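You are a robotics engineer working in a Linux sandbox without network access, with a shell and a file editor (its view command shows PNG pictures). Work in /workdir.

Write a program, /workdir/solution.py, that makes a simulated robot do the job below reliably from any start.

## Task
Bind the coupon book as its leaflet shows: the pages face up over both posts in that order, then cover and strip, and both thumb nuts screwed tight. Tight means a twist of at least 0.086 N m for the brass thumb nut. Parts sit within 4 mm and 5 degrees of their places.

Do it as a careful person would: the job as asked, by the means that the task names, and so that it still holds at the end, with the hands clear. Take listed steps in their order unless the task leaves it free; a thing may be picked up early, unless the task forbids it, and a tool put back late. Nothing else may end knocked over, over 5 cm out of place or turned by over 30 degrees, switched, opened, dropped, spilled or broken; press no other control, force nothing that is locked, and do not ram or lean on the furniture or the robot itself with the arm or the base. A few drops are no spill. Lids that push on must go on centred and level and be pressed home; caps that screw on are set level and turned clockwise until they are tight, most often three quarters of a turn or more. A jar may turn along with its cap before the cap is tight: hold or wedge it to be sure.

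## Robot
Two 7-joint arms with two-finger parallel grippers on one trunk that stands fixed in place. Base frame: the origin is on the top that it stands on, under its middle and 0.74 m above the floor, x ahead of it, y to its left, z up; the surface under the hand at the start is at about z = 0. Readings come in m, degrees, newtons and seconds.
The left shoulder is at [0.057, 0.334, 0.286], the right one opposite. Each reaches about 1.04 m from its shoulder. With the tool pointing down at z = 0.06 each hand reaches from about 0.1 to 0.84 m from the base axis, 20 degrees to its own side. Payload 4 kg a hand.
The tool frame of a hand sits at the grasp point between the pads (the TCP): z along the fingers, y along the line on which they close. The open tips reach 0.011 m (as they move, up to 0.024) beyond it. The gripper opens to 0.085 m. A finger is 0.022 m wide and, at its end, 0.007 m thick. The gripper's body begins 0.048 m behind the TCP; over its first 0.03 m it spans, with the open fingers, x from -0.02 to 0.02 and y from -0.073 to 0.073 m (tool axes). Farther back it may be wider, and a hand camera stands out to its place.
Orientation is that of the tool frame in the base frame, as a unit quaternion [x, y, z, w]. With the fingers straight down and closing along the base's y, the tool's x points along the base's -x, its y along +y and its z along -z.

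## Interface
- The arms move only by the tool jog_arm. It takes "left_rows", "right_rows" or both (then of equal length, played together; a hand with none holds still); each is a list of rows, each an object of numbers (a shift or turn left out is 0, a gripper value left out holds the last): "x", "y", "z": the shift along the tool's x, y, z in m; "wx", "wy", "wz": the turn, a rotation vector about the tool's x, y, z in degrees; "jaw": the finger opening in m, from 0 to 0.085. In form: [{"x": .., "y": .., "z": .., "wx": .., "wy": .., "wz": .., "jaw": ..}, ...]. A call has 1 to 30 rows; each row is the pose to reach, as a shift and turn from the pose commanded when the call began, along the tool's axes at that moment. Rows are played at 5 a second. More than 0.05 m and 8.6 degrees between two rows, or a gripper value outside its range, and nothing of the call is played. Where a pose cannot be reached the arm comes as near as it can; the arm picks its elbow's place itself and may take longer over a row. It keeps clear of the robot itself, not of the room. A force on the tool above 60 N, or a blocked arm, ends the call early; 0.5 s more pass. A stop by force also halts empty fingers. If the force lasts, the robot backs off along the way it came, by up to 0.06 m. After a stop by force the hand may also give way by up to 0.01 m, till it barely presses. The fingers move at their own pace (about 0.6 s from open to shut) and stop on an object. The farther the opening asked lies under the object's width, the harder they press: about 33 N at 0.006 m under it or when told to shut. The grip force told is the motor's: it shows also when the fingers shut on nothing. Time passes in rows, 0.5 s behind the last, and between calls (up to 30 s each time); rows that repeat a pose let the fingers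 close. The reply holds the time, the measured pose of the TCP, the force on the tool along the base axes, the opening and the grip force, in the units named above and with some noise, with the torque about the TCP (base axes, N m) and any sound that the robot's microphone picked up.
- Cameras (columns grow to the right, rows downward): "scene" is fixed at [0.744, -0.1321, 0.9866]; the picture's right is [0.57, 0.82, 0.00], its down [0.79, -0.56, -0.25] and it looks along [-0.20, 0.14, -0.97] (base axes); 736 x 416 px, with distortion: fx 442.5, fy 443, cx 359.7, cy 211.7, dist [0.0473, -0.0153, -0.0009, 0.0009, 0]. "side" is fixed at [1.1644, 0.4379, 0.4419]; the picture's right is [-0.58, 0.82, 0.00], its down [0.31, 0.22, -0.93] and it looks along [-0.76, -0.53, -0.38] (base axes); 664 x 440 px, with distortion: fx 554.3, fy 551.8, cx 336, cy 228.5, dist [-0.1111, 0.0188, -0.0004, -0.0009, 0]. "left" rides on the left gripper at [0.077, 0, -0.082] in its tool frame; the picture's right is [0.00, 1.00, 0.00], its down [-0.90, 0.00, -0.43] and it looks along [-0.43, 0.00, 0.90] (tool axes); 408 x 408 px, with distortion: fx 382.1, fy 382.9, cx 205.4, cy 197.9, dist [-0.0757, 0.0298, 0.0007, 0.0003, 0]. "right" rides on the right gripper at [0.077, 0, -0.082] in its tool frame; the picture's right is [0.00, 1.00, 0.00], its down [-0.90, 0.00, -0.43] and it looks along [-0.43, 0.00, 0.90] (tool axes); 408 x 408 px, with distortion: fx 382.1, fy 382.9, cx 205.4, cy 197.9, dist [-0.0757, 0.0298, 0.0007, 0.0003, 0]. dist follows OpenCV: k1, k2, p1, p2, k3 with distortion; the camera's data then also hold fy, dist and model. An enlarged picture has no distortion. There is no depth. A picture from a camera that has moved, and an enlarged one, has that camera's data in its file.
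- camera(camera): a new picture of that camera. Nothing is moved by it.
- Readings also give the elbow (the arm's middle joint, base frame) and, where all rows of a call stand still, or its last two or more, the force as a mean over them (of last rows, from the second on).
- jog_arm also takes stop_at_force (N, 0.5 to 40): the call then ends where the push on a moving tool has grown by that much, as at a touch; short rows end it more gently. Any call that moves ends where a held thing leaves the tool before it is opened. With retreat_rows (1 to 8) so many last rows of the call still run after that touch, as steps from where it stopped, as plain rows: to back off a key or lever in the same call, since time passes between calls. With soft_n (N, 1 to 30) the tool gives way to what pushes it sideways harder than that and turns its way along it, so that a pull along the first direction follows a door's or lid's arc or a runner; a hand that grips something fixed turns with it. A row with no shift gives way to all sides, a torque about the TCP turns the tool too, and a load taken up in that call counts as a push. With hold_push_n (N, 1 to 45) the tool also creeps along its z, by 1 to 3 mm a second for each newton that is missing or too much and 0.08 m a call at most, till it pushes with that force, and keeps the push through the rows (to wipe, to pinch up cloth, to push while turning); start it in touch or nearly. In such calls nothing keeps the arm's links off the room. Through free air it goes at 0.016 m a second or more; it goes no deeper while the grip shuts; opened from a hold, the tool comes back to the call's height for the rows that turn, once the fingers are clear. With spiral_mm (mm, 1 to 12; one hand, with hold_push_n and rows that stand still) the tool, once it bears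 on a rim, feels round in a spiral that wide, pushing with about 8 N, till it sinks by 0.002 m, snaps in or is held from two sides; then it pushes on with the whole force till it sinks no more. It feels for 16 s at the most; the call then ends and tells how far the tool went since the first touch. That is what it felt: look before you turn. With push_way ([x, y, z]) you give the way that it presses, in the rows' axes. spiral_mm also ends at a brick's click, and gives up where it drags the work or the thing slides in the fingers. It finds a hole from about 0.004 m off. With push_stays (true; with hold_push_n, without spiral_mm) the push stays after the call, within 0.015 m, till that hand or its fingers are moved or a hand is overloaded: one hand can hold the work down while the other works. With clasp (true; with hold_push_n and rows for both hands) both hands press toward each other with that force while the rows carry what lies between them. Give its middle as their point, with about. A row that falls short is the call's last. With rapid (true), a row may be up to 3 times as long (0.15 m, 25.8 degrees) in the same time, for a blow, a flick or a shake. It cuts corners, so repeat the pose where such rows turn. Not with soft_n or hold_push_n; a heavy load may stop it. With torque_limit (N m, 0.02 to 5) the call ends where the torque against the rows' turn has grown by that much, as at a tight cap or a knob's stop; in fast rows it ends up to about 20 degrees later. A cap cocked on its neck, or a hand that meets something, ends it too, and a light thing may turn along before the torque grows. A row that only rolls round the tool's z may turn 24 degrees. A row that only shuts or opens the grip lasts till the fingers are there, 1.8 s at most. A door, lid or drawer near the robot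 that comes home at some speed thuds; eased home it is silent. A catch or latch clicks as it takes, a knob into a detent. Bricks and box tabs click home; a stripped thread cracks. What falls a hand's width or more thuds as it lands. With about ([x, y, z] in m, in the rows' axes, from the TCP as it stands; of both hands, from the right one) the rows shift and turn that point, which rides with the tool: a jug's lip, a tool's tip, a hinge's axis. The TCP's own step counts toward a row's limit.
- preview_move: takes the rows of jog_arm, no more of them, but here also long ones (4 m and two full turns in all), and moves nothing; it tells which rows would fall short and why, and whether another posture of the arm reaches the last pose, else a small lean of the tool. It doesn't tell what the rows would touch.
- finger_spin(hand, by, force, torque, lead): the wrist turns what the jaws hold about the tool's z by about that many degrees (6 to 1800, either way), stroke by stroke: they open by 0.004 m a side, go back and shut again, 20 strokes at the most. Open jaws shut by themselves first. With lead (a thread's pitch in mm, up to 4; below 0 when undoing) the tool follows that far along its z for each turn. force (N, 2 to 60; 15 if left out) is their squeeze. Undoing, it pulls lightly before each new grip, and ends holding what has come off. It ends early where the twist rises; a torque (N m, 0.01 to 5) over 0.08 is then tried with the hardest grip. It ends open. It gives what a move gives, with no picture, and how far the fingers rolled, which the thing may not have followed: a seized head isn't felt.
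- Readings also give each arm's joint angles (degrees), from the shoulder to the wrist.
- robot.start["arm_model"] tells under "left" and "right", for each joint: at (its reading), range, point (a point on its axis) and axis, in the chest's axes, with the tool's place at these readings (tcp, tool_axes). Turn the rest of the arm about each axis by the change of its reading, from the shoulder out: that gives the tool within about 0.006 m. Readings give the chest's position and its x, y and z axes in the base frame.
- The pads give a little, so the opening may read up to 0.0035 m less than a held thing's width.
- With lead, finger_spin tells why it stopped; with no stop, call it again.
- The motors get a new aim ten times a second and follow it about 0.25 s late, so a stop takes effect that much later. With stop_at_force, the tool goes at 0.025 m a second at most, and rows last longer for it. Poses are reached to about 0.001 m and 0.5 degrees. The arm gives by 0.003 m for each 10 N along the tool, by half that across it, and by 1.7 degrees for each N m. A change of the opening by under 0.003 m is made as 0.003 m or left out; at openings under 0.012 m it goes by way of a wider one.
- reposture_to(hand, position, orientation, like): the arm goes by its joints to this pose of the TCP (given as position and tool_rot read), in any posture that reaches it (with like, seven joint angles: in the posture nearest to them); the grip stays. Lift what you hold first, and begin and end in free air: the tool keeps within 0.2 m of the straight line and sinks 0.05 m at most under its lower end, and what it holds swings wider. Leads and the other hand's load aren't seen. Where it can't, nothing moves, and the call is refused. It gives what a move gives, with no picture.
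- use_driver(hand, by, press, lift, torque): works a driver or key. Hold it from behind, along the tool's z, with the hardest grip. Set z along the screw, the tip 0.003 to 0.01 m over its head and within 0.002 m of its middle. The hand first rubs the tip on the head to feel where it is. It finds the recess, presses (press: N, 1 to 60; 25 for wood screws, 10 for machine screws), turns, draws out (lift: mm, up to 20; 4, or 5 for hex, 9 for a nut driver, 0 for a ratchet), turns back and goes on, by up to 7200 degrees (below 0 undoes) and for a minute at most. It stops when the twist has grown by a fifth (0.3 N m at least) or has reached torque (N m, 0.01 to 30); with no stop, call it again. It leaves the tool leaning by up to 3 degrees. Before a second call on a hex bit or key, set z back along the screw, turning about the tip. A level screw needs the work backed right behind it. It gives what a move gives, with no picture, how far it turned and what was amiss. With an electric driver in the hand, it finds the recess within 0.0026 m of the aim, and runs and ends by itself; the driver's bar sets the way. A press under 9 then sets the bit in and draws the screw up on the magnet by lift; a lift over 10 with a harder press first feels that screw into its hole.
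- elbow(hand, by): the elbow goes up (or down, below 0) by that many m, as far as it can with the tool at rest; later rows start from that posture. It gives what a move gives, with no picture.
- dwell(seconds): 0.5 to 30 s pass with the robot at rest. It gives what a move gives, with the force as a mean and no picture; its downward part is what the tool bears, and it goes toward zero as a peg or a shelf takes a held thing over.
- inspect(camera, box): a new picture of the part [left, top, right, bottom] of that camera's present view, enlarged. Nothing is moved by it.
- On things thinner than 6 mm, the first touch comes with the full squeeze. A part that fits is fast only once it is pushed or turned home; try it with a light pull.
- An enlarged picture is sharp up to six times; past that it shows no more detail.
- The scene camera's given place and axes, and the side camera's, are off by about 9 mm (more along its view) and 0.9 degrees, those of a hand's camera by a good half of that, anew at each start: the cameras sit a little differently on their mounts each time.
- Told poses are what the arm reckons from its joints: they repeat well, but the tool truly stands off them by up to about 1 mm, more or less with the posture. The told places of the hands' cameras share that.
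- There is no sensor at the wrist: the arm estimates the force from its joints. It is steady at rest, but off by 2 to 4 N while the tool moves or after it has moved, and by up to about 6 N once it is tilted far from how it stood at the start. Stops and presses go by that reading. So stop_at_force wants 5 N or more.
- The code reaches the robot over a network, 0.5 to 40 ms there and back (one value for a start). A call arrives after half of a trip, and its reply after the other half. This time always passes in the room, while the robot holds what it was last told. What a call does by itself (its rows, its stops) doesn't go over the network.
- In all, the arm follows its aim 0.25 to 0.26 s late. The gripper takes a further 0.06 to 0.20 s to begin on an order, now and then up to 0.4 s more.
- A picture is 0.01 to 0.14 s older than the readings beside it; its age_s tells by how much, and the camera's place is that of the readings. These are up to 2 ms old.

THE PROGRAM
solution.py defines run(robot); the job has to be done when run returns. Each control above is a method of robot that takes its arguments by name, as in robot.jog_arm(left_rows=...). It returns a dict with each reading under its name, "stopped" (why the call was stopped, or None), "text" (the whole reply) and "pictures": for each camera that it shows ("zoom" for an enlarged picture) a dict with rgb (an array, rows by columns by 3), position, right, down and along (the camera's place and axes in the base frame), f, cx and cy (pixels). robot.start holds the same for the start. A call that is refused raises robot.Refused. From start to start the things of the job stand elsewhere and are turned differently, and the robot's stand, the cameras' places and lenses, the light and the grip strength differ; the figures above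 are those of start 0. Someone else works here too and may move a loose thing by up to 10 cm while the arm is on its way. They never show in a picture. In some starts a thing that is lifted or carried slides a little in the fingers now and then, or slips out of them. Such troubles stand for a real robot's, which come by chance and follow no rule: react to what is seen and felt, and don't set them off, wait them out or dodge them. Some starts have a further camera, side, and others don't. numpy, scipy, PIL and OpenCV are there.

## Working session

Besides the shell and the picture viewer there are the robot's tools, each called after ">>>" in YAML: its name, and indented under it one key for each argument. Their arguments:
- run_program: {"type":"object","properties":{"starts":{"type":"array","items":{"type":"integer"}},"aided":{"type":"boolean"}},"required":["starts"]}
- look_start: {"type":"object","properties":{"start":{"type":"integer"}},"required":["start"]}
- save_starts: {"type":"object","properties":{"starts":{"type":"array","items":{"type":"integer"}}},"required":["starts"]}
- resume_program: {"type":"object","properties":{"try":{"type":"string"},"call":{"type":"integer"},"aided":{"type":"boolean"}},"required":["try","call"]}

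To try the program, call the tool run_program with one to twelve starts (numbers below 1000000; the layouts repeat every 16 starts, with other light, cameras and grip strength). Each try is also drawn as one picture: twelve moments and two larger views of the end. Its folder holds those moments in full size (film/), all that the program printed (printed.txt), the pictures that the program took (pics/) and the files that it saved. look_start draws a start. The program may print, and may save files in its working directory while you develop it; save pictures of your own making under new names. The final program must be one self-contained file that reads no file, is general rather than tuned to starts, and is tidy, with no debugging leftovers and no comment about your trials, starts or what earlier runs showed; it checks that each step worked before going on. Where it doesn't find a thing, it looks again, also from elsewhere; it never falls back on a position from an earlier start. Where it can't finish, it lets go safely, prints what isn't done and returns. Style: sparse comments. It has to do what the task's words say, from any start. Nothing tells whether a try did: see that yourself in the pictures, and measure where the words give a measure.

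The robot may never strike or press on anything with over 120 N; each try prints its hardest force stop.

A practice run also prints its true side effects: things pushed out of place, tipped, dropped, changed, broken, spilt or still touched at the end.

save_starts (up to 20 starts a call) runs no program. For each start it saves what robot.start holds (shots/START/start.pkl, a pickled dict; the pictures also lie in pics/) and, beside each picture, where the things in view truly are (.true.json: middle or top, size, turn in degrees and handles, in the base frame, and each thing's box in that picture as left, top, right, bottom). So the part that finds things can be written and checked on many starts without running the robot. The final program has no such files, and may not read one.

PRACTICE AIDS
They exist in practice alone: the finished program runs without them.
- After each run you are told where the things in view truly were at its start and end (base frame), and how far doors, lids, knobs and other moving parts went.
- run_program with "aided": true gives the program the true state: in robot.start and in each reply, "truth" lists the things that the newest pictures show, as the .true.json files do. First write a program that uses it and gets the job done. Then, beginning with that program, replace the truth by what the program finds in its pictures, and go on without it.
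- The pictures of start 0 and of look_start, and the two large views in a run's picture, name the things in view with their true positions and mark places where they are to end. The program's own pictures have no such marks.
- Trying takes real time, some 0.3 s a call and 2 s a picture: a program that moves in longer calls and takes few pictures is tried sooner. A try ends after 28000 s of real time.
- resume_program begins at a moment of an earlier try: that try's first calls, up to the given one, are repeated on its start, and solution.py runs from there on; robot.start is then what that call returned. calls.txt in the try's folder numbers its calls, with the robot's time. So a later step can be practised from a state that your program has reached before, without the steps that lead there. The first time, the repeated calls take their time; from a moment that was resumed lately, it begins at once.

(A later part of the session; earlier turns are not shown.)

View /workdir/m_scene0.png

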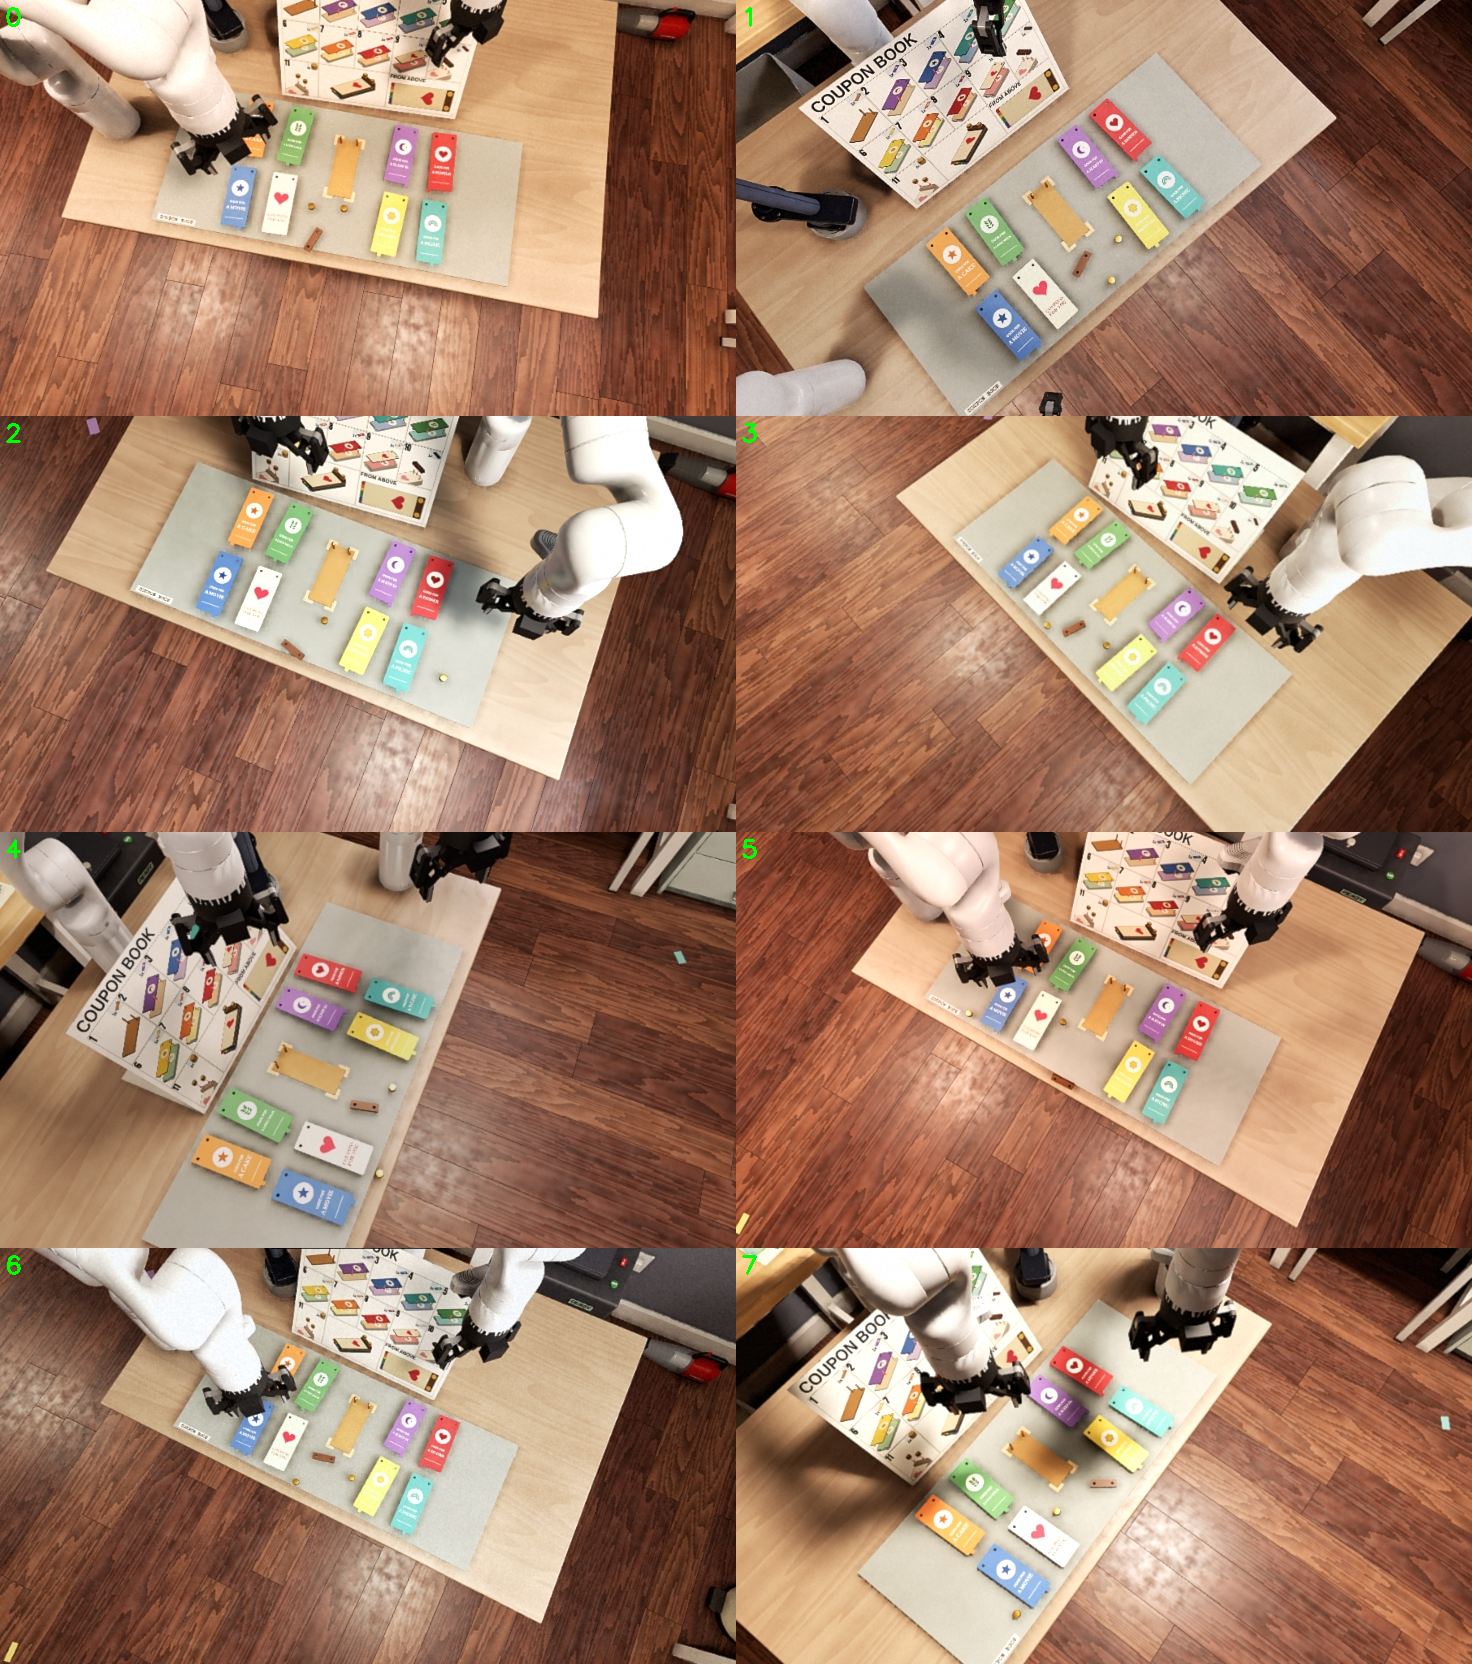

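View /workdir/m_scene1.png

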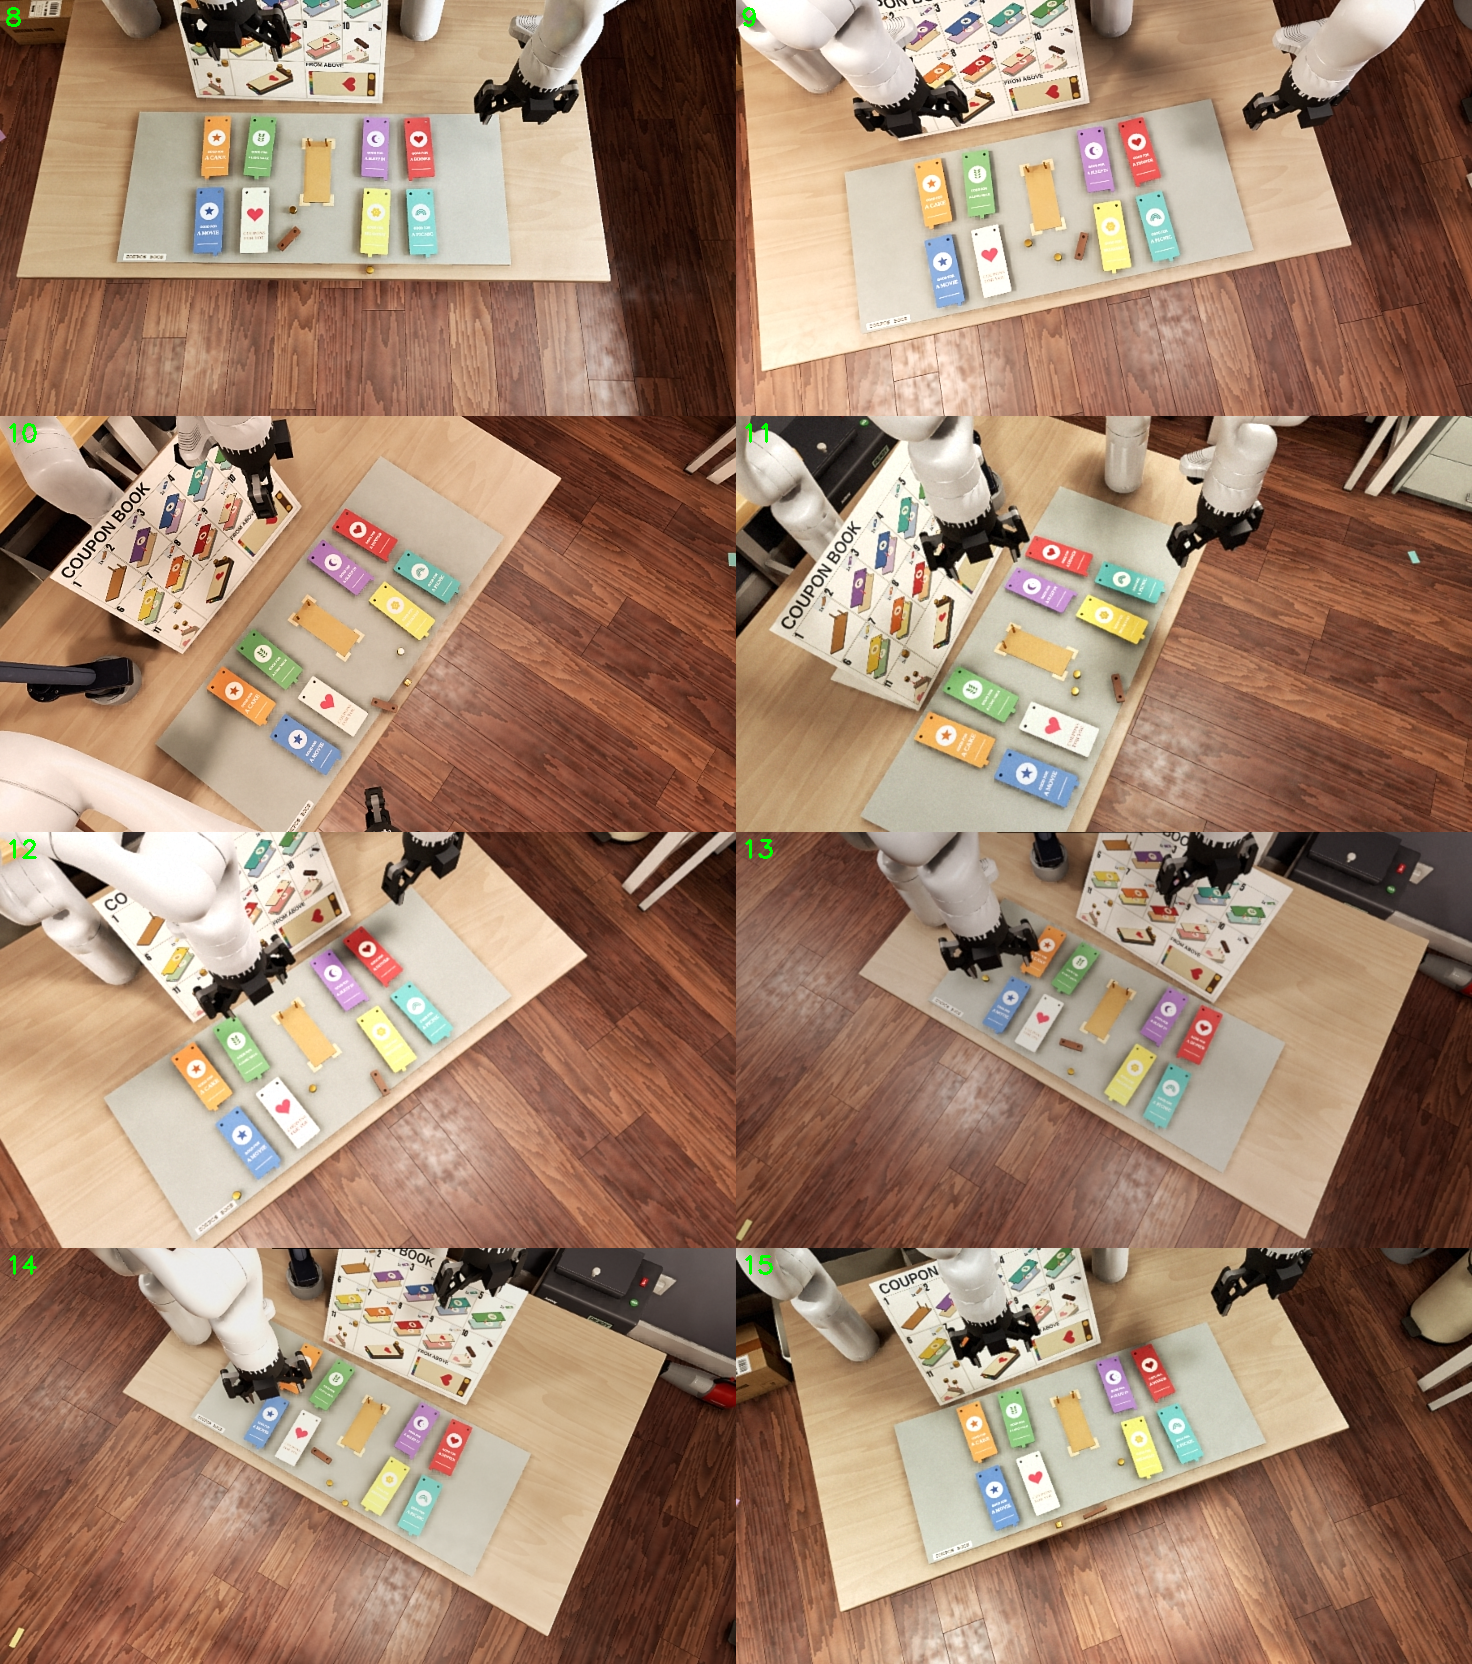

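```bash
cd /workdir; cat > solution.py <<'E'
import numpy as np, cv2, pickle
from scipy.spatial.transform import Rotation as Rot
def run(robot):
    def sv(n,p):
        cv2.imwrite(n+'.png',p['rgb'][:,:,::-1])
        print(n,{a:(b.shape if a=='rgb' else b) for a,b in p.items()})
    r=robot.inspect(camera='scene',box=[60,0,340,215]); sv('z_leaf',r['pictures']['zoom']); print(r['text'])
    r=robot.inspect(camera='scene',box=[270,165,410,295]); sv('z_back',r['pictures']['zoom'])
    r=robot.inspect(camera='side',box=[200,170,440,400]); sv('z_side',r['pictures']['zoom'])
    r=robot.camera(camera='left'); print(r['text'], r['pictures'].keys())
    r=robot.jog_arm(left_rows=[{'z':0.01},{'z':0.02}]); print(r['text'], r['pictures'].keys(), r.keys())
    r=robot.preview_move(left_rows=[{'z':0.2,'wz':170}]); print(r)
    r=robot.preview_move(left_rows=[{'z':0.2,'wz':-170}]); print(r)
    print(dir(robot))
E
```

```text
(no output)
```

>>> run_program:
  starts: [1]
  aided: true

```text
start 1: the program ran to its end; ended at 1 s after 7 calls; force stops 0; side effects: none; picture: runs/002_start1/film.png
truly, at the start (base frame, m): purple coupon page middle [0.504, 0.167, 0.019], turned 43.0 degrees; blue coupon page middle [0.379, -0.195, 0.019], turned 48.0 degrees; teal coupon page middle [0.69, 0.116, 0.019], turned 47.0 degrees; green coupon page middle [0.328, -0.01, 0.019], turned 42.0 degrees; yellow coupon page middle [0.622, 0.049, 0.019], turned 42.0 degrees; orange coupon page middle [0.261, -0.077, 0.019], turned 47.0 degrees; red coupon page middle [0.572, 0.235, 0.019], turned 48.0 degrees; cream heart cover middle [0.443, -0.125, 0.02], turned 47.0 degrees; walnut binding strip middle [0.512, -0.059, 0.013], turned -113.0 degrees; brass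 thumb nut middle [0.583, -0.002, 0.015], turned 11.0 degrees; brass thumb nut middle [0.576, -0.088, 0.015], turned 144.0 degrees; coupon book leaflet middle [0.233, 0.245, 0.133], turned 45.0 degrees; coupon book back middle [0.453, 0.042, 0.027], turned 45.0 degrees; coupon book board middle [0.474, 0.021, 0.009], turned 45.0 degrees
truly, at the end (base frame, m): purple coupon page middle [0.504, 0.167, 0.019], turned 43.0 degrees; blue coupon page middle [0.379, -0.195, 0.019], turned 48.0 degrees; teal coupon page middle [0.69, 0.116, 0.019], turned 47.0 degrees; green coupon page middle [0.328, -0.01, 0.019], turned 42.0 degrees; yellow coupon page middle [0.622, 0.049, 0.019], turned 42.0 degrees; orange coupon page middle [0.261, -0.077, 0.019], turned 47.0 degrees; red coupon page middle [0.572, 0.235, 0.019], turned 48.0 degrees; cream heart cover middle [0.443, -0.125, 0.02], turned 47.0 degrees; walnut binding strip middle [0.512, -0.059, 0.013], turned -113.0 degrees; brass thumb nut middle [0.583, -0.002, 0.015], turned 11.0 degrees; brass thumb nut middle [0.576, -0.088, 0.015], turned 144.0 degrees; coupon book leaflet middle [0.233, 0.245, 0.133], turned 45.0 degrees; coupon book back middle [0.453, 0.042, 0.027], turned 45.0 degrees; coupon book board middle [0.474, 0.021, 0.009], turned 45.0 degrees
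0.167, 0.019], 'size': [0.056, 0.147, 0.002], 'yaw': 43.0, 'tilt': 0, 'foot_top_z': [0.018, 0.02]}, {'name': 'blue coupon page', 'centre': [0.379, -0.195, 0.019], 'size': [0.056, 0.147, 0.002], 'yaw': 48.0, 'tilt': 0, 'foot_top_z': [0.018, 0.02]}, {'name': 'teal coupon page', 'centre': [0.69, 0.116, 0.019], 'size': [0.056, 0.147, 0.002], 'yaw': 47.0, 'tilt': 0, 'foot_top_z': [0.018, 0.02]}, {'name': 'green coupon page', 'centre': [0.328, -0.01, 0.019], 'size': [0.056, 0.147, 0.002], 'yaw': 42.0, 'tilt': 0, 'foot_top_z': [0.018, 0.02]}, {'name': 'yellow coupon page', 'centre': [0.622, 0.049, 0.019], 'size': [0.056, 0.147, 0.002], 'yaw': 42.0, 'tilt': 0, 'foot_top_z': [0.018, 0.02]}, {'name': 'orange coupon page', 'centre': [0.261, -0.077, 0.019], 'size': [0.056, 0.147, 0.002], 'yaw': 47.0, 'tilt': 0, 'foot_top_z': [0.018, 0.02]}, {'name': 'red coupon page', 'centre': [0.572, 0.235, 0.019], 'size': [0.056, 0.147, 0.002], 'yaw': 48.0, 'tilt': 0, 'foot_top_z': [0.018, 0.02]}, {'name': 'cream heart cover', 'centre': [0.443, -0.125, 0.02], 'size': [0.056, 0.14, 0.003], 'yaw': 47.0, 'tilt': 0, 'foot_top_z': [0.018, 0.021]}, {'name': 'walnut binding strip', 'centre': [0.512, -0.059, 0.013], 'size': [0.056, 0.016, 0.008], 'yaw': -113.0, 'tilt': 0, 'foot_top_z': [0.009, 0.017]}, {'name': 'brass thumb nut', 'centre': [0.583, -0.002, 0.015], 'size': [0.015, 0.015, 0.012], 'yaw': 11.0, 'tilt': 0, 'foot_top_z': [0.009, 0.021]}, {'name': 'brass thumb nut', 'centre': [0.576, -0.088, 0.015], 'size': [0.015, 0.015, 0.012], 'yaw': 144.0, 'tilt': 0, 'foot_top_z': [0.009, 0.021]}, {'name': 'coupon book leaflet', 'centre': [0.233, 0.245, 0.133], 'size': [0.42, 0.193, 0.265], 'yaw': 45.0, 'tilt': 0, 'foot_top_z': [0.0, 0.265]}, {'name': 'coupon book back', 'centre': [0.453, 0.042, 0.027], 'size':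 [0.056, 0.14, 0.036], 'yaw': 45.0, 'tilt': 0, 'foot_top_z': [0.009, 0.045]}, {'name': 'coupon book board', 'centre': [0.474, 0.021, 0.009], 'size': [0.8, 0.34, 0.018], 'yaw': 45.0, 'tilt': 0, 'foot_top_z': [0.0, 0.018]}], 'pictures': {}}
['Refused', '__class__', '__delattr__', '__dict__', '__dir__', '__doc__', '__eq__', '__firstlineno__', '__format__', '__ge__', '__getattr__', '__getattribute__', '__getstate__', '__gt__', '__hash__', '__init__', '__init_subclass__', '__le__', '__lt__', '__module__', '__ne__', '__new__', '__reduce__', '__reduce_ex__', '__repr__', '__setattr__', '__sizeof__', '__static_attributes__', '__str__', '__subclasshook__', '__weakref__', '_answer', '_n', 'start']
```

```bash
cd /workdir; ls -R runs | head -50; cut -c1-700 runs/002_start1/printed.txt; cat runs/002_start1/calls.txt
```

```text
runs:
002_start1

runs/002_start1:
calls.txt
film
film.png
pics
printed.txt
solution.py
z_back.png
z_leaf.png
z_side.png

runs/002_start1/film:
00_0s.png
01_0s.png
02_0s.png
03_0s.png
04_0s.png
05_0s.png
06_1s.png
07_1s.png
08_1s.png
09_1s.png
10_1s.png
11_1s.png

runs/002_start1/pics:
000_left.json
000_left.png
000_right.json
000_right.png
000_scene.json
000_scene.png
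000_side.json
000_side.png
001_zoom.json
001_zoom.png
002_zoom.json
002_zoom.png
003_zoom.json
003_zoom.png
004_left.json
004_left.png
z_leaf {'position': array([ 0.5564, -0.1256,  0.9818]), 'right': array([0.996 , 0.0893, 0.    ]), 'down': array([ 0.088 , -0.9819, -0.1676]), 'along': array([-0.015 ,  0.1669, -0.9859]), 'f': 925.7, 'cx': 675.8, 'cy': 409.3, 'age_s': 0.121, 'rgb': (416, 736, 3)}
1.95 times; it has an f, cx and cy of its own
z_back {'position': array([ 0.5564, -0.1256,  0.9818]), 'right': array([0.996 , 0.0893, 0.    ]), 'down': array([ 0.088 , -0.9819, -0.1676]), 'along': array([-0.015 ,  0.1669, -0.9859]), 'f': 1518.7, 'cx': 430.9, 'cy': 149.3, 'age_s': 0.137, 'rgb': (416, 736, 3)}
z_side {'position': array([1.2256, 0.3047, 0.359 ]), 'right': array([-0.3996,  0.9167,  0.    ]), 'down': array([ 0.2623,  0.1143, -0.9582]), 'along': array([-0.8784, -0.3829, -0.2861]), 'f': 1015.4, 'cx': 362.6, 'cy': 111.1, 'age_s': 0.106, 'rgb': (441, 664, 3)}
taken dict_keys(['left'])
time_s: 1.1
left_position: [0.376, 0.2638, 0.3312]
left_tool_rot: [0.001, 1.0, 0.001, 0.0]
left_force: [1.7, 0.6, 2.2]
left_moment: [-0.2, 0.25, 0.08]
left_grip_width: 0.0853
left_gripper_force: 0.1
left_joint angles: [-52.7, 31.7, -100.4, 98.5, 31.3, 88.3, 129.5]
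left_elbow: [0.1809, 0.51, 0.6471]
right_position: [0.4992, -0.3357, 0.2445]
right_tool_rot: [0.001, 1.0, 0.0, 0.001]
right_force: [0.0, 0.0, 0.1]
right_moment: [-0.01, 0.0, 0.0]
right_grip_width: 0.0853
right_gripper_force: 0.0
right_joint angles: [131.4, -48.0, 91.9, 94.1, 48.2, 85.8, 136.8]
right_elbow: [0.273, -0.554, 0.572]
left joints allow a turn about the tool's z of: [80.0, -340.0]
chest position: [-0.0, 0.0002, 0.2857]
chest axes: [[1.0, 0.0, 0.0], [0.0, 1.0, 0.0], [0.0, 0.0, 1.0]] dict_keys([]) dict_keys(['stopped', 'text', 'time_s', 'left_position', 'left_tool_rot', 'left_force', 'left_moment', 'left_grip_width', 'left_gripper_force', 'left_joint angles', 'left_elbow', 'right_position', 'right_tool_rot', 'right_force', 'right_moment', 'right_grip_width', 'right_gripper_force', 'right_joint angles', 'right_elbow', "left joints allow a turn about the tool's z of", 'chest position', 'chest axes', 'truth', 'pictures'])
{'stopped': None, 'text': 'left hand would fall short: row 1 (row 1: joint 6, 7 at its end (1 is at the shoulder); short by 0.089 m and 77.0 degrees; another posture of the arm reaches the last pose)', 'left hand would fall short': 'row 1 (row 1: joint 6, 7 at its end (1 is at the shoulder); short by 0.089 m and 77.0 degrees; another posture of the arm reaches the last pose)', 'truth': [{'name': 'purple coupon page', 'centre': [0.504, 0.167, 0.019], 'size': [0.056, 0.147, 0.002], 'yaw': 43.0, 'tilt': 0, 'foot_top_z': [0.018, 0.02]}, {'name': 'blue coupon page', 'centre': [0.379, -0.195, 0.019], 'size': [0.056, 0.147, 0.002], 'yaw': 48.0, 'tilt': 0, 'foot_top_z': [0.018, 0.02]}, {'name': 'tea
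{'stopped': None, 'text': 'every row is in reach', 'every row is in reach': '', 'truth': [{'name': 'purple coupon page', 'centre': [0.504, 0.167, 0.019], 'size': [0.056, 0.147, 0.002], 'yaw': 43.0, 'tilt': 0, 'foot_top_z': [0.018, 0.02]}, {'name': 'blue coupon page', 'centre': [0.379, -0.195, 0.019], 'size': [0.056, 0.147, 0.002], 'yaw': 48.0, 'tilt': 0, 'foot_top_z': [0.018, 0.02]}, {'name': 'teal coupon page', 'centre': [0.69, 0.116, 0.019], 'size': [0.056, 0.147, 0.002], 'yaw': 47.0, 'tilt': 0, 'foot_top_z': [0.018, 0.02]}, {'name': 'green coupon page', 'centre': [0.328, -0.01, 0.019], 'size': [0.056, 0.147, 0.002], 'yaw': 42.0, 'tilt': 0, 'foot_top_z': [0.018, 0.02]}, {'name': 'yellow co
['Refused', '__class__', '__delattr__', '__dict__', '__dir__', '__doc__', '__eq__', '__firstlineno__', '__format__', '__ge__', '__getattr__', '__getattribute__', '__getstate__', '__gt__', '__hash__', '__init__', '__init_subclass__', '__le__', '__lt__', '__module__', '__ne__', '__new__', '__reduce__', '__reduce_ex__', '__repr__', '__setattr__', '__sizeof__', '__static_attributes__', '__str__', '__subclasshook__', '__weakref__', '_answer', '_n', 'start']
1 0.1 s inspect
2 0.1 s inspect
3 0.2 s inspect
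4 0.2 s camera
5 1.1 s jog_arm
6 1.1 s preview_move
7 1.1 s preview_move
```

View /workdir/runs/002_start1/z_leaf.png

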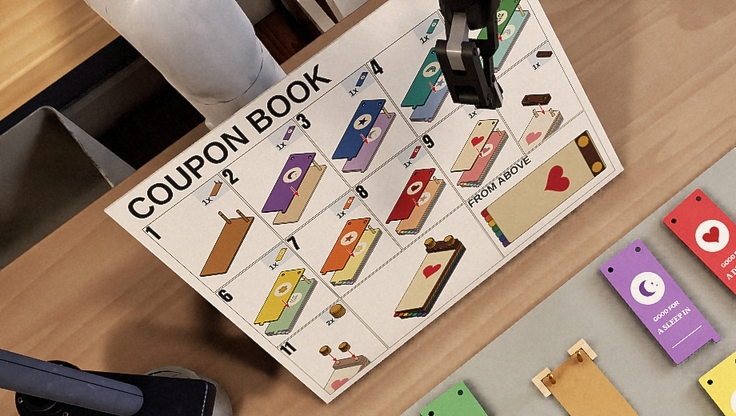

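View /workdir/runs/002_start1/z_back.png

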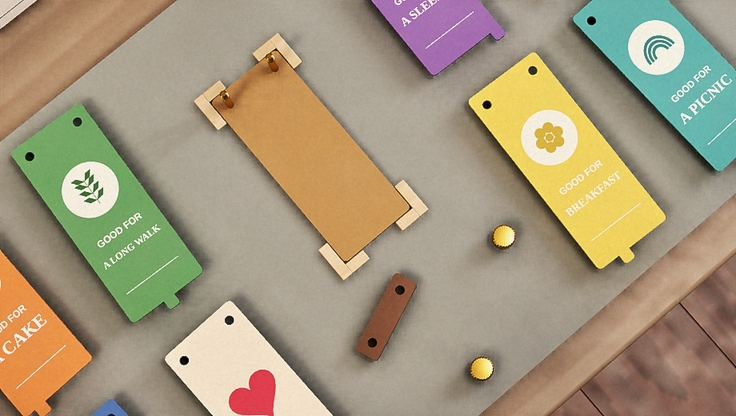

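View /workdir/runs/002_start1/z_side.png

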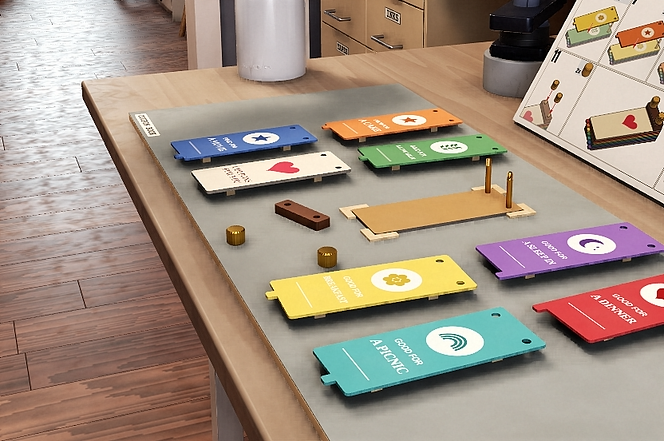

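View /workdir/runs/002_start1/film.png

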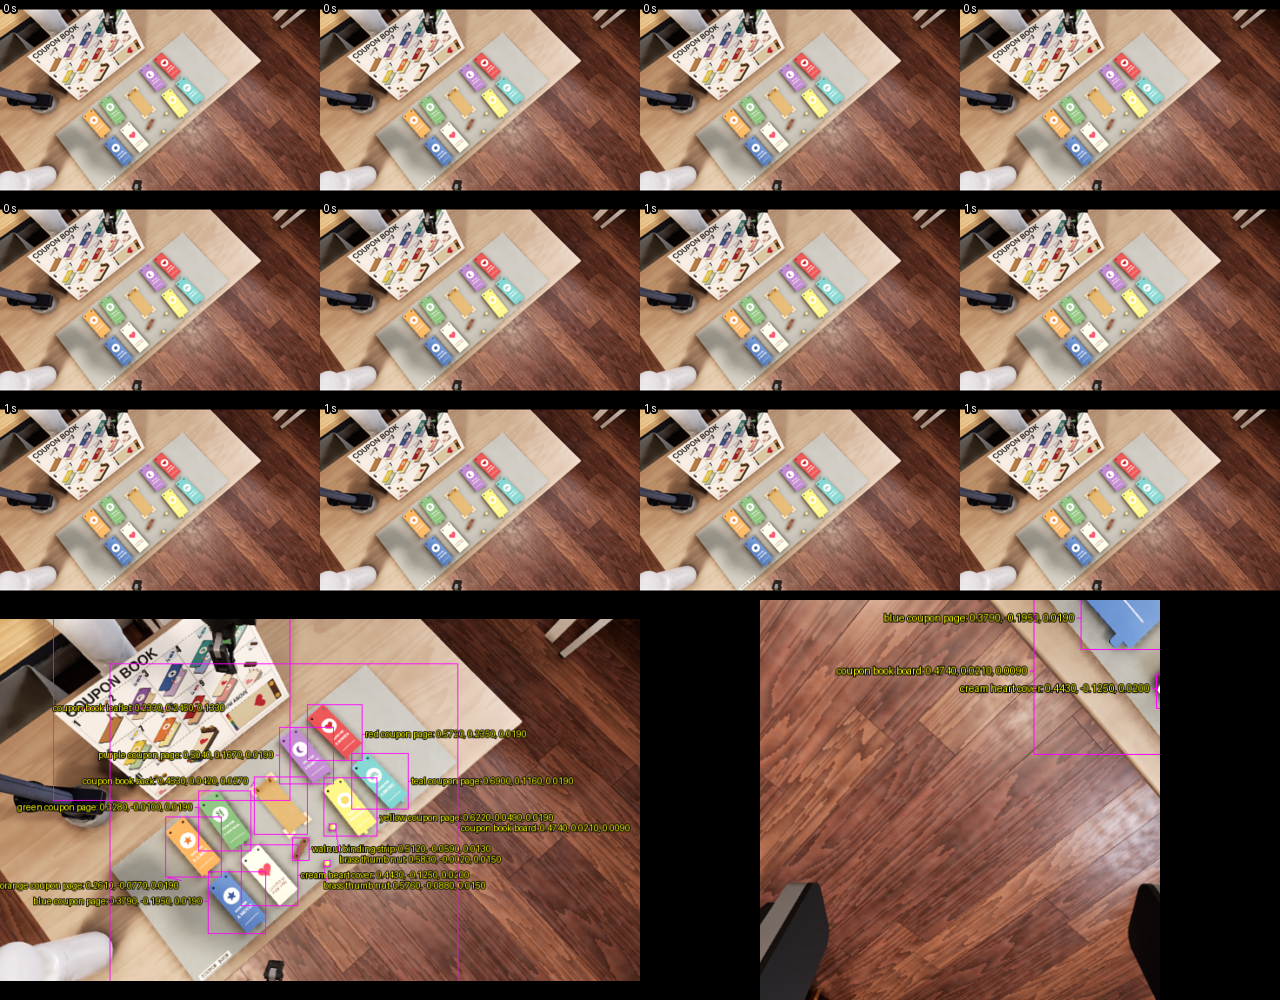

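```bash
cd /workdir; mkdir -p dev; cat > dev/base0.py <<'E'
import numpy as np, cv2, pickle
from scipy.spatial.transform import Rotation as Rot
np.set_printoptions(precision=4,suppress=True,linewidth=160)
def down(yaw,tilt=0.0):
    return Rot.from_euler('z',yaw,degrees=True).as_matrix()@np.diag([-1.,1,-1])@Rot.from_euler('y',tilt,degrees=True).as_matrix()
class Arm:
    def __init__(s,robot,name):
        s.robot=robot; s.name=name; s.take(robot.start)
    def take(s,r):
        s.r=r; n=s.name
        s.p=np.array(r[n+'_position']); s.R=Rot.from_quat(r[n+'_tool_rot']).as_matrix(); s.w=r[n+'_grip_width']; s.F=np.array(r[n+'_force']); s.gf=r[n+'_gripper_force']
        return r
    def jog(s,rows,**k):
        return s.take(s.robot.jog_arm(**{s.name+'_rows':rows},**k))
    def go(s,p,R=None,jaw=None,step=0.04,**k):
        R=s.R if R is None else R
        d=s.R.T@(np.array(p)-s.p); w=Rot.from_matrix(s.R.T@R).as_rotvec(degrees=True)
        n=int(max(1,np.ceil(np.linalg.norm(d)/step),np.ceil(np.linalg.norm(w)/8)))
        rows=[dict(zip(('x','y','z','wx','wy','wz'),map(float,np.r_[d,w]*(i+1)/n))) for i in range(n)]
        if jaw is not None:
            for r in rows: r['jaw']=jaw
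        r=s.jog(rows,**k)
        print(s.name,'go',np.array(p),'->',s.p,'rot err',Rot.from_matrix(s.R.T@R).as_rotvec(degrees=True).round(2),'F',s.F,'w',s.w,s.gf,r['stopped'],r[s.name+'_joint angles'])
        return r
    def grip(s,w):
        r=s.jog([{'jaw':w}]); print('grip',w,'->',s.w,s.gf,s.F,r['stopped']); return r
def truth(r,name):
    return [t for t in r['truth'] if name in t['name']]
LOG=[]
def pic(robot,cam,name,box=None,arm=None):
    r=robot.camera(camera=cam) if box is None else robot.inspect(camera=cam,box=box)
    p=r['pictures'][cam if box is None else 'zoom']
    cv2.imwrite(name+'.png',p['rgb'][:,:,::-1])
    pickle.dump(dict(p,tool=(arm.p,arm.R,arm.w) if arm else None),open(name+'.pkl','wb'))
    return p
E
cat dev/base0.py > solution.py; cat >> solution.py <<'E'
def run(robot):
    L=Arm(robot,'left'); Rr=Arm(robot,'right')
    Rr.go([0.35,-0.35,0.33])
    pic(robot,'side','side0')
    L.go([0.42,0.1,0.2],down(0))
    pic(robot,'left','a0',arm=L)
    L.go([0.42,0.1,0.09],down(0))
    pic(robot,'left','a1',arm=L)
    pic(robot,'left','a1z',[0,0,408,408],arm=L)
    L.go([0.40,0.1,0.07],down(0))
    pic(robot,'left','a2',arm=L)
    pic(robot,'left','a2z',[100,50,308,258],arm=L)
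    L.go([0.55,0.11,0.07],down(0))
    pic(robot,'left','a3',arm=L)
    L.go([0.62,0.09,0.07],down(0))
    pic(robot,'left','a4',arm=L)
    L.go([0.38,0.225,0.10],down(-2))
    pic(robot,'left','a5',arm=L)
    L.go([0.375,0.2255,0.05],down(-2),jaw=0.07)
    L.go([0.375,0.2255,0.02],down(-2),stop_at_force=6,step=0.003)
    print(L.r['text'])
    L.go(L.p+[0,0,0.004])
    pic(robot,'left','a6',arm=L)
    L.grip(0.054)
    print(L.r['text'])
    pic(robot,'left','a7',arm=L)
    L.go(L.p+[0,0,0.05])
    pic(robot,'left','a8',arm=L)
    pic(robot,'side','side1')
    print(truth(L.r,'purple'))
    L.go(L.p-[0,0,0.05])
    L.grip(0.07)
    L.go(L.p+[0,0,0.1])
E
```

```text
(no output)
```

>>> run_program:
  starts: [2]
  aided: true

```text
start 2: the program ran to its end; ended at 25 s after 28 calls; force stops 0; side effects: none; picture: runs/003_start2/film.png
truly, at the start (base frame, m): purple coupon page middle [0.389, 0.225, 0.019], turned 88.0 degrees; blue coupon page middle [0.555, -0.12, 0.019], turned 93.0 degrees; teal coupon page middle [0.556, 0.32, 0.019], turned 92.0 degrees; green coupon page middle [0.388, -0.025, 0.019], turned 87.0 degrees; yellow coupon page middle [0.556, 0.225, 0.019], turned 87.0 degrees; orange coupon page middle [0.388, -0.12, 0.019], turned 92.0 degrees; red coupon page middle [0.389, 0.32, 0.019], turned 93.0 degrees; cream heart cover middle [0.552, -0.025, 0.02], turned 92.0 degrees; walnut binding strip middle [0.628, 0.089, 0.013], turned 73.0 degrees; brass thumb nut middle [0.543, 0.127, 0.015], turned -4.0 degrees; brass thumb nut middle [0.564, 0.41, 0.015], turned 165.0 degrees; coupon book leaflet middle [0.176, 0.037, 0.133], turned 95.0 degrees; coupon book back middle [0.44, 0.1, 0.027], turned 90.0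 degrees; coupon book board middle [0.47, 0.1, 0.009], turned 90.0 degrees
truly, at the end (base frame, m): purple coupon page middle [0.388, 0.225, 0.019], turned 88.0 degrees; blue coupon page middle [0.555, -0.12, 0.019], turned 93.0 degrees; teal coupon page middle [0.556, 0.32, 0.019], turned 92.0 degrees; green coupon page middle [0.388, -0.025, 0.019], turned 87.0 degrees; yellow coupon page middle [0.556, 0.225, 0.019], turned 87.0 degrees; orange coupon page middle [0.388, -0.12, 0.019], turned 92.0 degrees; red coupon page middle [0.389, 0.32, 0.019], turned 93.0 degrees; cream heart cover middle [0.552, -0.025, 0.02], turned 92.0 degrees; walnut binding strip middle [0.628, 0.089, 0.013], turned 73.0 degrees; brass thumb nut middle [0.543, 0.127, 0.015], turned -4.0 degrees; brass thumb nut middle [0.564, 0.41, 0.015], turned 165.0 degrees; coupon book back middle [0.44, 0.1, 0.027], turned 90.0 degrees; coupon book board middle [0.47, 0.1, 0.009], turned 90.0 degrees; coupon book leaflet middle [0.176, 0.037, 0.133], turned 95.0 degrees
er_force: 0.6
left_joint angles: [59.0, 48.3, 60.3, 129.6, -66.8, 44.8, -128.6]
left_elbow: [0.2309, 0.0618, 0.562]
right_position: [0.3503, -0.3495, 0.3297]
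right_tool_rot: [0.001, 1.0, 0.0, 0.0]
right_force: [-0.7, 0.8, -1.4]
right_moment: [-0.1, -0.04, 0.07]
right_grip_width: 0.0852
right_gripper_force: 0.1
right_joint angles: [64.5, -8.3, 61.2, 106.0, 7.4, 78.1, 174.8]
right_elbow: [0.0439, -0.3841, 0.703]
left joints allow a turn about the tool's z of: [360.0, -50.0]
chest position: [0.0002, 0.0, 0.2857]
chest axes: [[1.0, 0.0, 0.0], [0.0, 1.0, 0.0], [0.0, 0.0, 1.0]]
stopped in row 10 (left hand): the force on the tool changed by as much as was asked; the commanded pose now lies on the row's line, as far along as the tool got
left go [0.375  0.2254 0.0296] -> [0.3749 0.2254 0.0293] rot err [ 0.11 -0.   -0.  ] F [ 0.4  1.7 -1.9] w 0.0704 0.0 None [59.4, 47.8, 60.9, 129.5, -65.8, 45.1, -129.4]
grip 0.054 -> 0.0556 17.9 [ 0.5  1.7 -1.9] None
time_s: 20.6
left_position: [0.375, 0.2252, 0.0295]
left_tool_rot: [0.017, 1.0, 0.0, 0.0]
left_force: [0.5, 1.7, -1.9]
left_mean force: [0.56, 1.57, -1.97]
left_moment: [-0.34, -0.03, -0.05]
left_grip_width: 0.0556
left_gripper_force: 17.9
left_joint angles: [59.4, 47.7, 61.0, 129.5, -65.8, 45.1, -129.4]
left_elbow: [0.2279, 0.063, 0.5651]
right_position: [0.3502, -0.3496, 0.3297]
right_tool_rot: [0.001, 1.0, 0.0, 0.0]
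right_force: [-0.7, 0.9, -1.3]
right_mean force: [-0.7, 0.8, -1.33]
right_moment: [-0.12, -0.04, 0.07]
right_grip_width: 0.0852
right_gripper_force: 0.0
right_joint angles: [64.5, -8.3, 61.2, 106.0, 7.4, 78.1, 174.8]
right_elbow: [0.0439, -0.3841, 0.703]
left joints allow a turn about the tool's z of: [360.0, -50.0]
chest position: [0.0002, 0.0, 0.2857]
chest axes: [[1.0, 0.0, 0.0], [0.0, 1.0, 0.0], [0.0, 0.0, 1.0]]
left go [0.375  0.2252 0.0795] -> [0.3751 0.2258 0.0796] rot err [ 0.    0.11 -0.11] F [ 0.8  1.8 -2.7] w 0.0556 17.4 None [64.7, 41.8, 68.9, 127.5, -54.4, 49.8, -138.0]
[{'name': 'purple coupon page', 'centre': [0.388, 0.225, 0.069], 'size': [0.056, 0.147, 0.002], 'yaw': 88.0, 'tilt': 1, 'foot_top_z': [0.068, 0.071]}]
left go [0.3751 0.2258 0.0296] -> [0.3747 0.2253 0.0293] rot err [-0.   -0.11 -0.  ] F [1.4 0.9 1.1] w 0.0556 18.0 None [59.0, 47.3, 60.1, 129.5, -65.5, 44.4, -129.8]
grip 0.07 -> 0.07 0.0 [-0.1  1.5 -2. ] None
left go [0.3745 0.2255 0.1292] -> [0.3749 0.2254 0.1293] rot err [-0.11  0.12  0.  ] F [ 0.2 -0.5 -2.9] w 0.07 0.1 None [70.6, 36.8, 77.1, 124.3, -45.0, 55.8, -145.3]
```

```bash
cd /workdir; cat > dev/tile.py <<'E'
import sys,cv2,numpy as np
out=sys.argv[1]; cols=int(sys.argv[2]); size=int(sys.argv[3]); ims=[]
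for f in sys.argv[4:]:
    im=cv2.imread(f); s=size/max(im.shape[:2]); im=cv2.resize(im,None,fx=s,fy=s,interpolation=cv2.INTER_AREA if s<1 else cv2.INTER_CUBIC)
    cv2.putText(im,f.split('/')[-1][:-4],(4,16),0,0.5,(0,255,0),1); ims.append(im)
H=max(i.shape[0] for i in ims); W=max(i.shape[1] for i in ims)
T=np.zeros((H*((len(ims)+cols-1)//cols),W*cols,3),np.uint8)
for k,i in enumerate(ims): T[k//cols*H:k//cols*H+i.shape[0],k%cols*W:k%cols*W+i.shape[1]]=i
cv2.imwrite(out,T)
E
cd runs/003_start2; grep -E "^(left|right) go|^grip" printed.txt | cut -c1-220 | head -12; python3 ../../dev/tile.py /workdir/t.png 4 408 a0.png a1.png a1z.png a2.png a2z.png a3.png a4.png a5.png a6.png a7.png a8.png side1.png; cat calls.txt | tr '\n' ';'
```

```text
right go [ 0.35 -0.35  0.33] -> [ 0.3503 -0.3492  0.3297] rot err [0.   0.   0.11] F [-0.9  0.9 -1.3] w 0.0852 0.0 None [64.7, -8.3, 61.3, 106.0, 7.4, 78.1, 174.9]
left go [0.42 0.1  0.2 ] -> [0.4199 0.1011 0.1995] rot err [ 0.    0.11 -0.11] F [-0.3  0.8 -3.3] w 0.0852 0.2 None [77.4, 36.8, 71.9, 101.3, -37.3, 70.1, -175.0]
left go [0.42 0.1  0.09] -> [0.4201 0.098  0.0903] rot err [ 0.11 -0.11  0.34] F [ 2.4  1.2 -2.4] w 0.0852 0.1 None [74.3, 49.9, 68.7, 108.9, -53.7, 62.0, -163.0]
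left go [0.4  0.1  0.07] -> [0.3999 0.1009 0.0707] rot err [ 0.11 -0.11 -0.23] F [ 0.4  1.5 -2.7] w 0.0852 0.0 None [75.7, 50.2, 67.1, 113.4, -56.3, 58.2, -160.4]
left go [0.55 0.11 0.07] -> [0.5504 0.1107 0.0691] rot err [-0.11 -0.11 -0.23] F [-0.8  1.  -2.3] w 0.0852 0.0 None [56.2, 59.3, 63.2, 86.8, -55.3, 69.2, -163.3]
left go [0.62 0.09 0.07] -> [0.6197 0.0908 0.0702] rot err [-0.11  0.    0.46] F [ 2.9  0.1 -1.4] w 0.0852 0.0 None [48.6, 64.6, 61.4, 68.4, -54.9, 76.0, -171.6]
left go [0.38  0.225 0.1  ] -> [0.3815 0.2245 0.1   ] rot err [0.12 0.34 0.05] F [ 1.8  0.  -2.8] w 0.0852 0.1 None [67.0, 40.8, 72.9, 125.3, -51.1, 53.2, -140.8]
left go [0.375  0.2255 0.05  ] -> [0.3739 0.226  0.0497] rot err [-0.   -0.23 -0.06] F [ 1.7  2.1 -5. ] w 0.0704 0.1 None [61.5, 45.5, 64.5, 128.8, -60.9, 47.5, -132.9]
left go [0.375  0.2255 0.02  ] -> [0.375  0.2254 0.0256] rot err [0.   0.   0.05] F [ 0.9  1.3 -2. ] w 0.0704 0.6 stopped in row 10 (left hand): the force on the tool changed by as much as was asked; the commanded pose n
left go [0.375  0.2254 0.0296] -> [0.3749 0.2254 0.0293] rot err [ 0.11 -0.   -0.  ] F [ 0.4  1.7 -1.9] w 0.0704 0.0 None [59.4, 47.8, 60.9, 129.5, -65.8, 45.1, -129.4]
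grip 0.054 -> 0.0556 17.9 [ 0.5  1.7 -1.9] None
left go [0.375  0.2252 0.0795] -> [0.3751 0.2258 0.0796] rot err [ 0.    0.11 -0.11] F [ 0.8  1.8 -2.7] w 0.0556 17.4 None [64.7, 41.8, 68.9, 127.5, -54.4, 49.8, -138.0]
1 3.7 s jog_arm;2 3.7 s camera;3 7.0 s jog_arm;4 7.0 s camera;5 8.9 s jog_arm;6 8.9 s camera;7 8.9 s inspect;8 9.6 s jog_arm;9 9.6 s camera;10 9.7 s inspect;11 11.0 s jog_arm;12 11.0 s camera;13 11.9 s jog_arm;14 12.0 s camera;15 14.7 s jog_arm;16 14.7 s camera;17 16.4 s jog_arm;18 18.9 s jog_arm;19 19.6 s jog_arm;20 19.6 s camera;21 20.6 s jog_arm;22 20.6 s camera;23 21.5 s jog_arm;24 21.5 s camera;25 21.6 s camera;26 22.5 s jog_arm;27 23.8 s jog_arm;28 25.1 s jog_arm;
```

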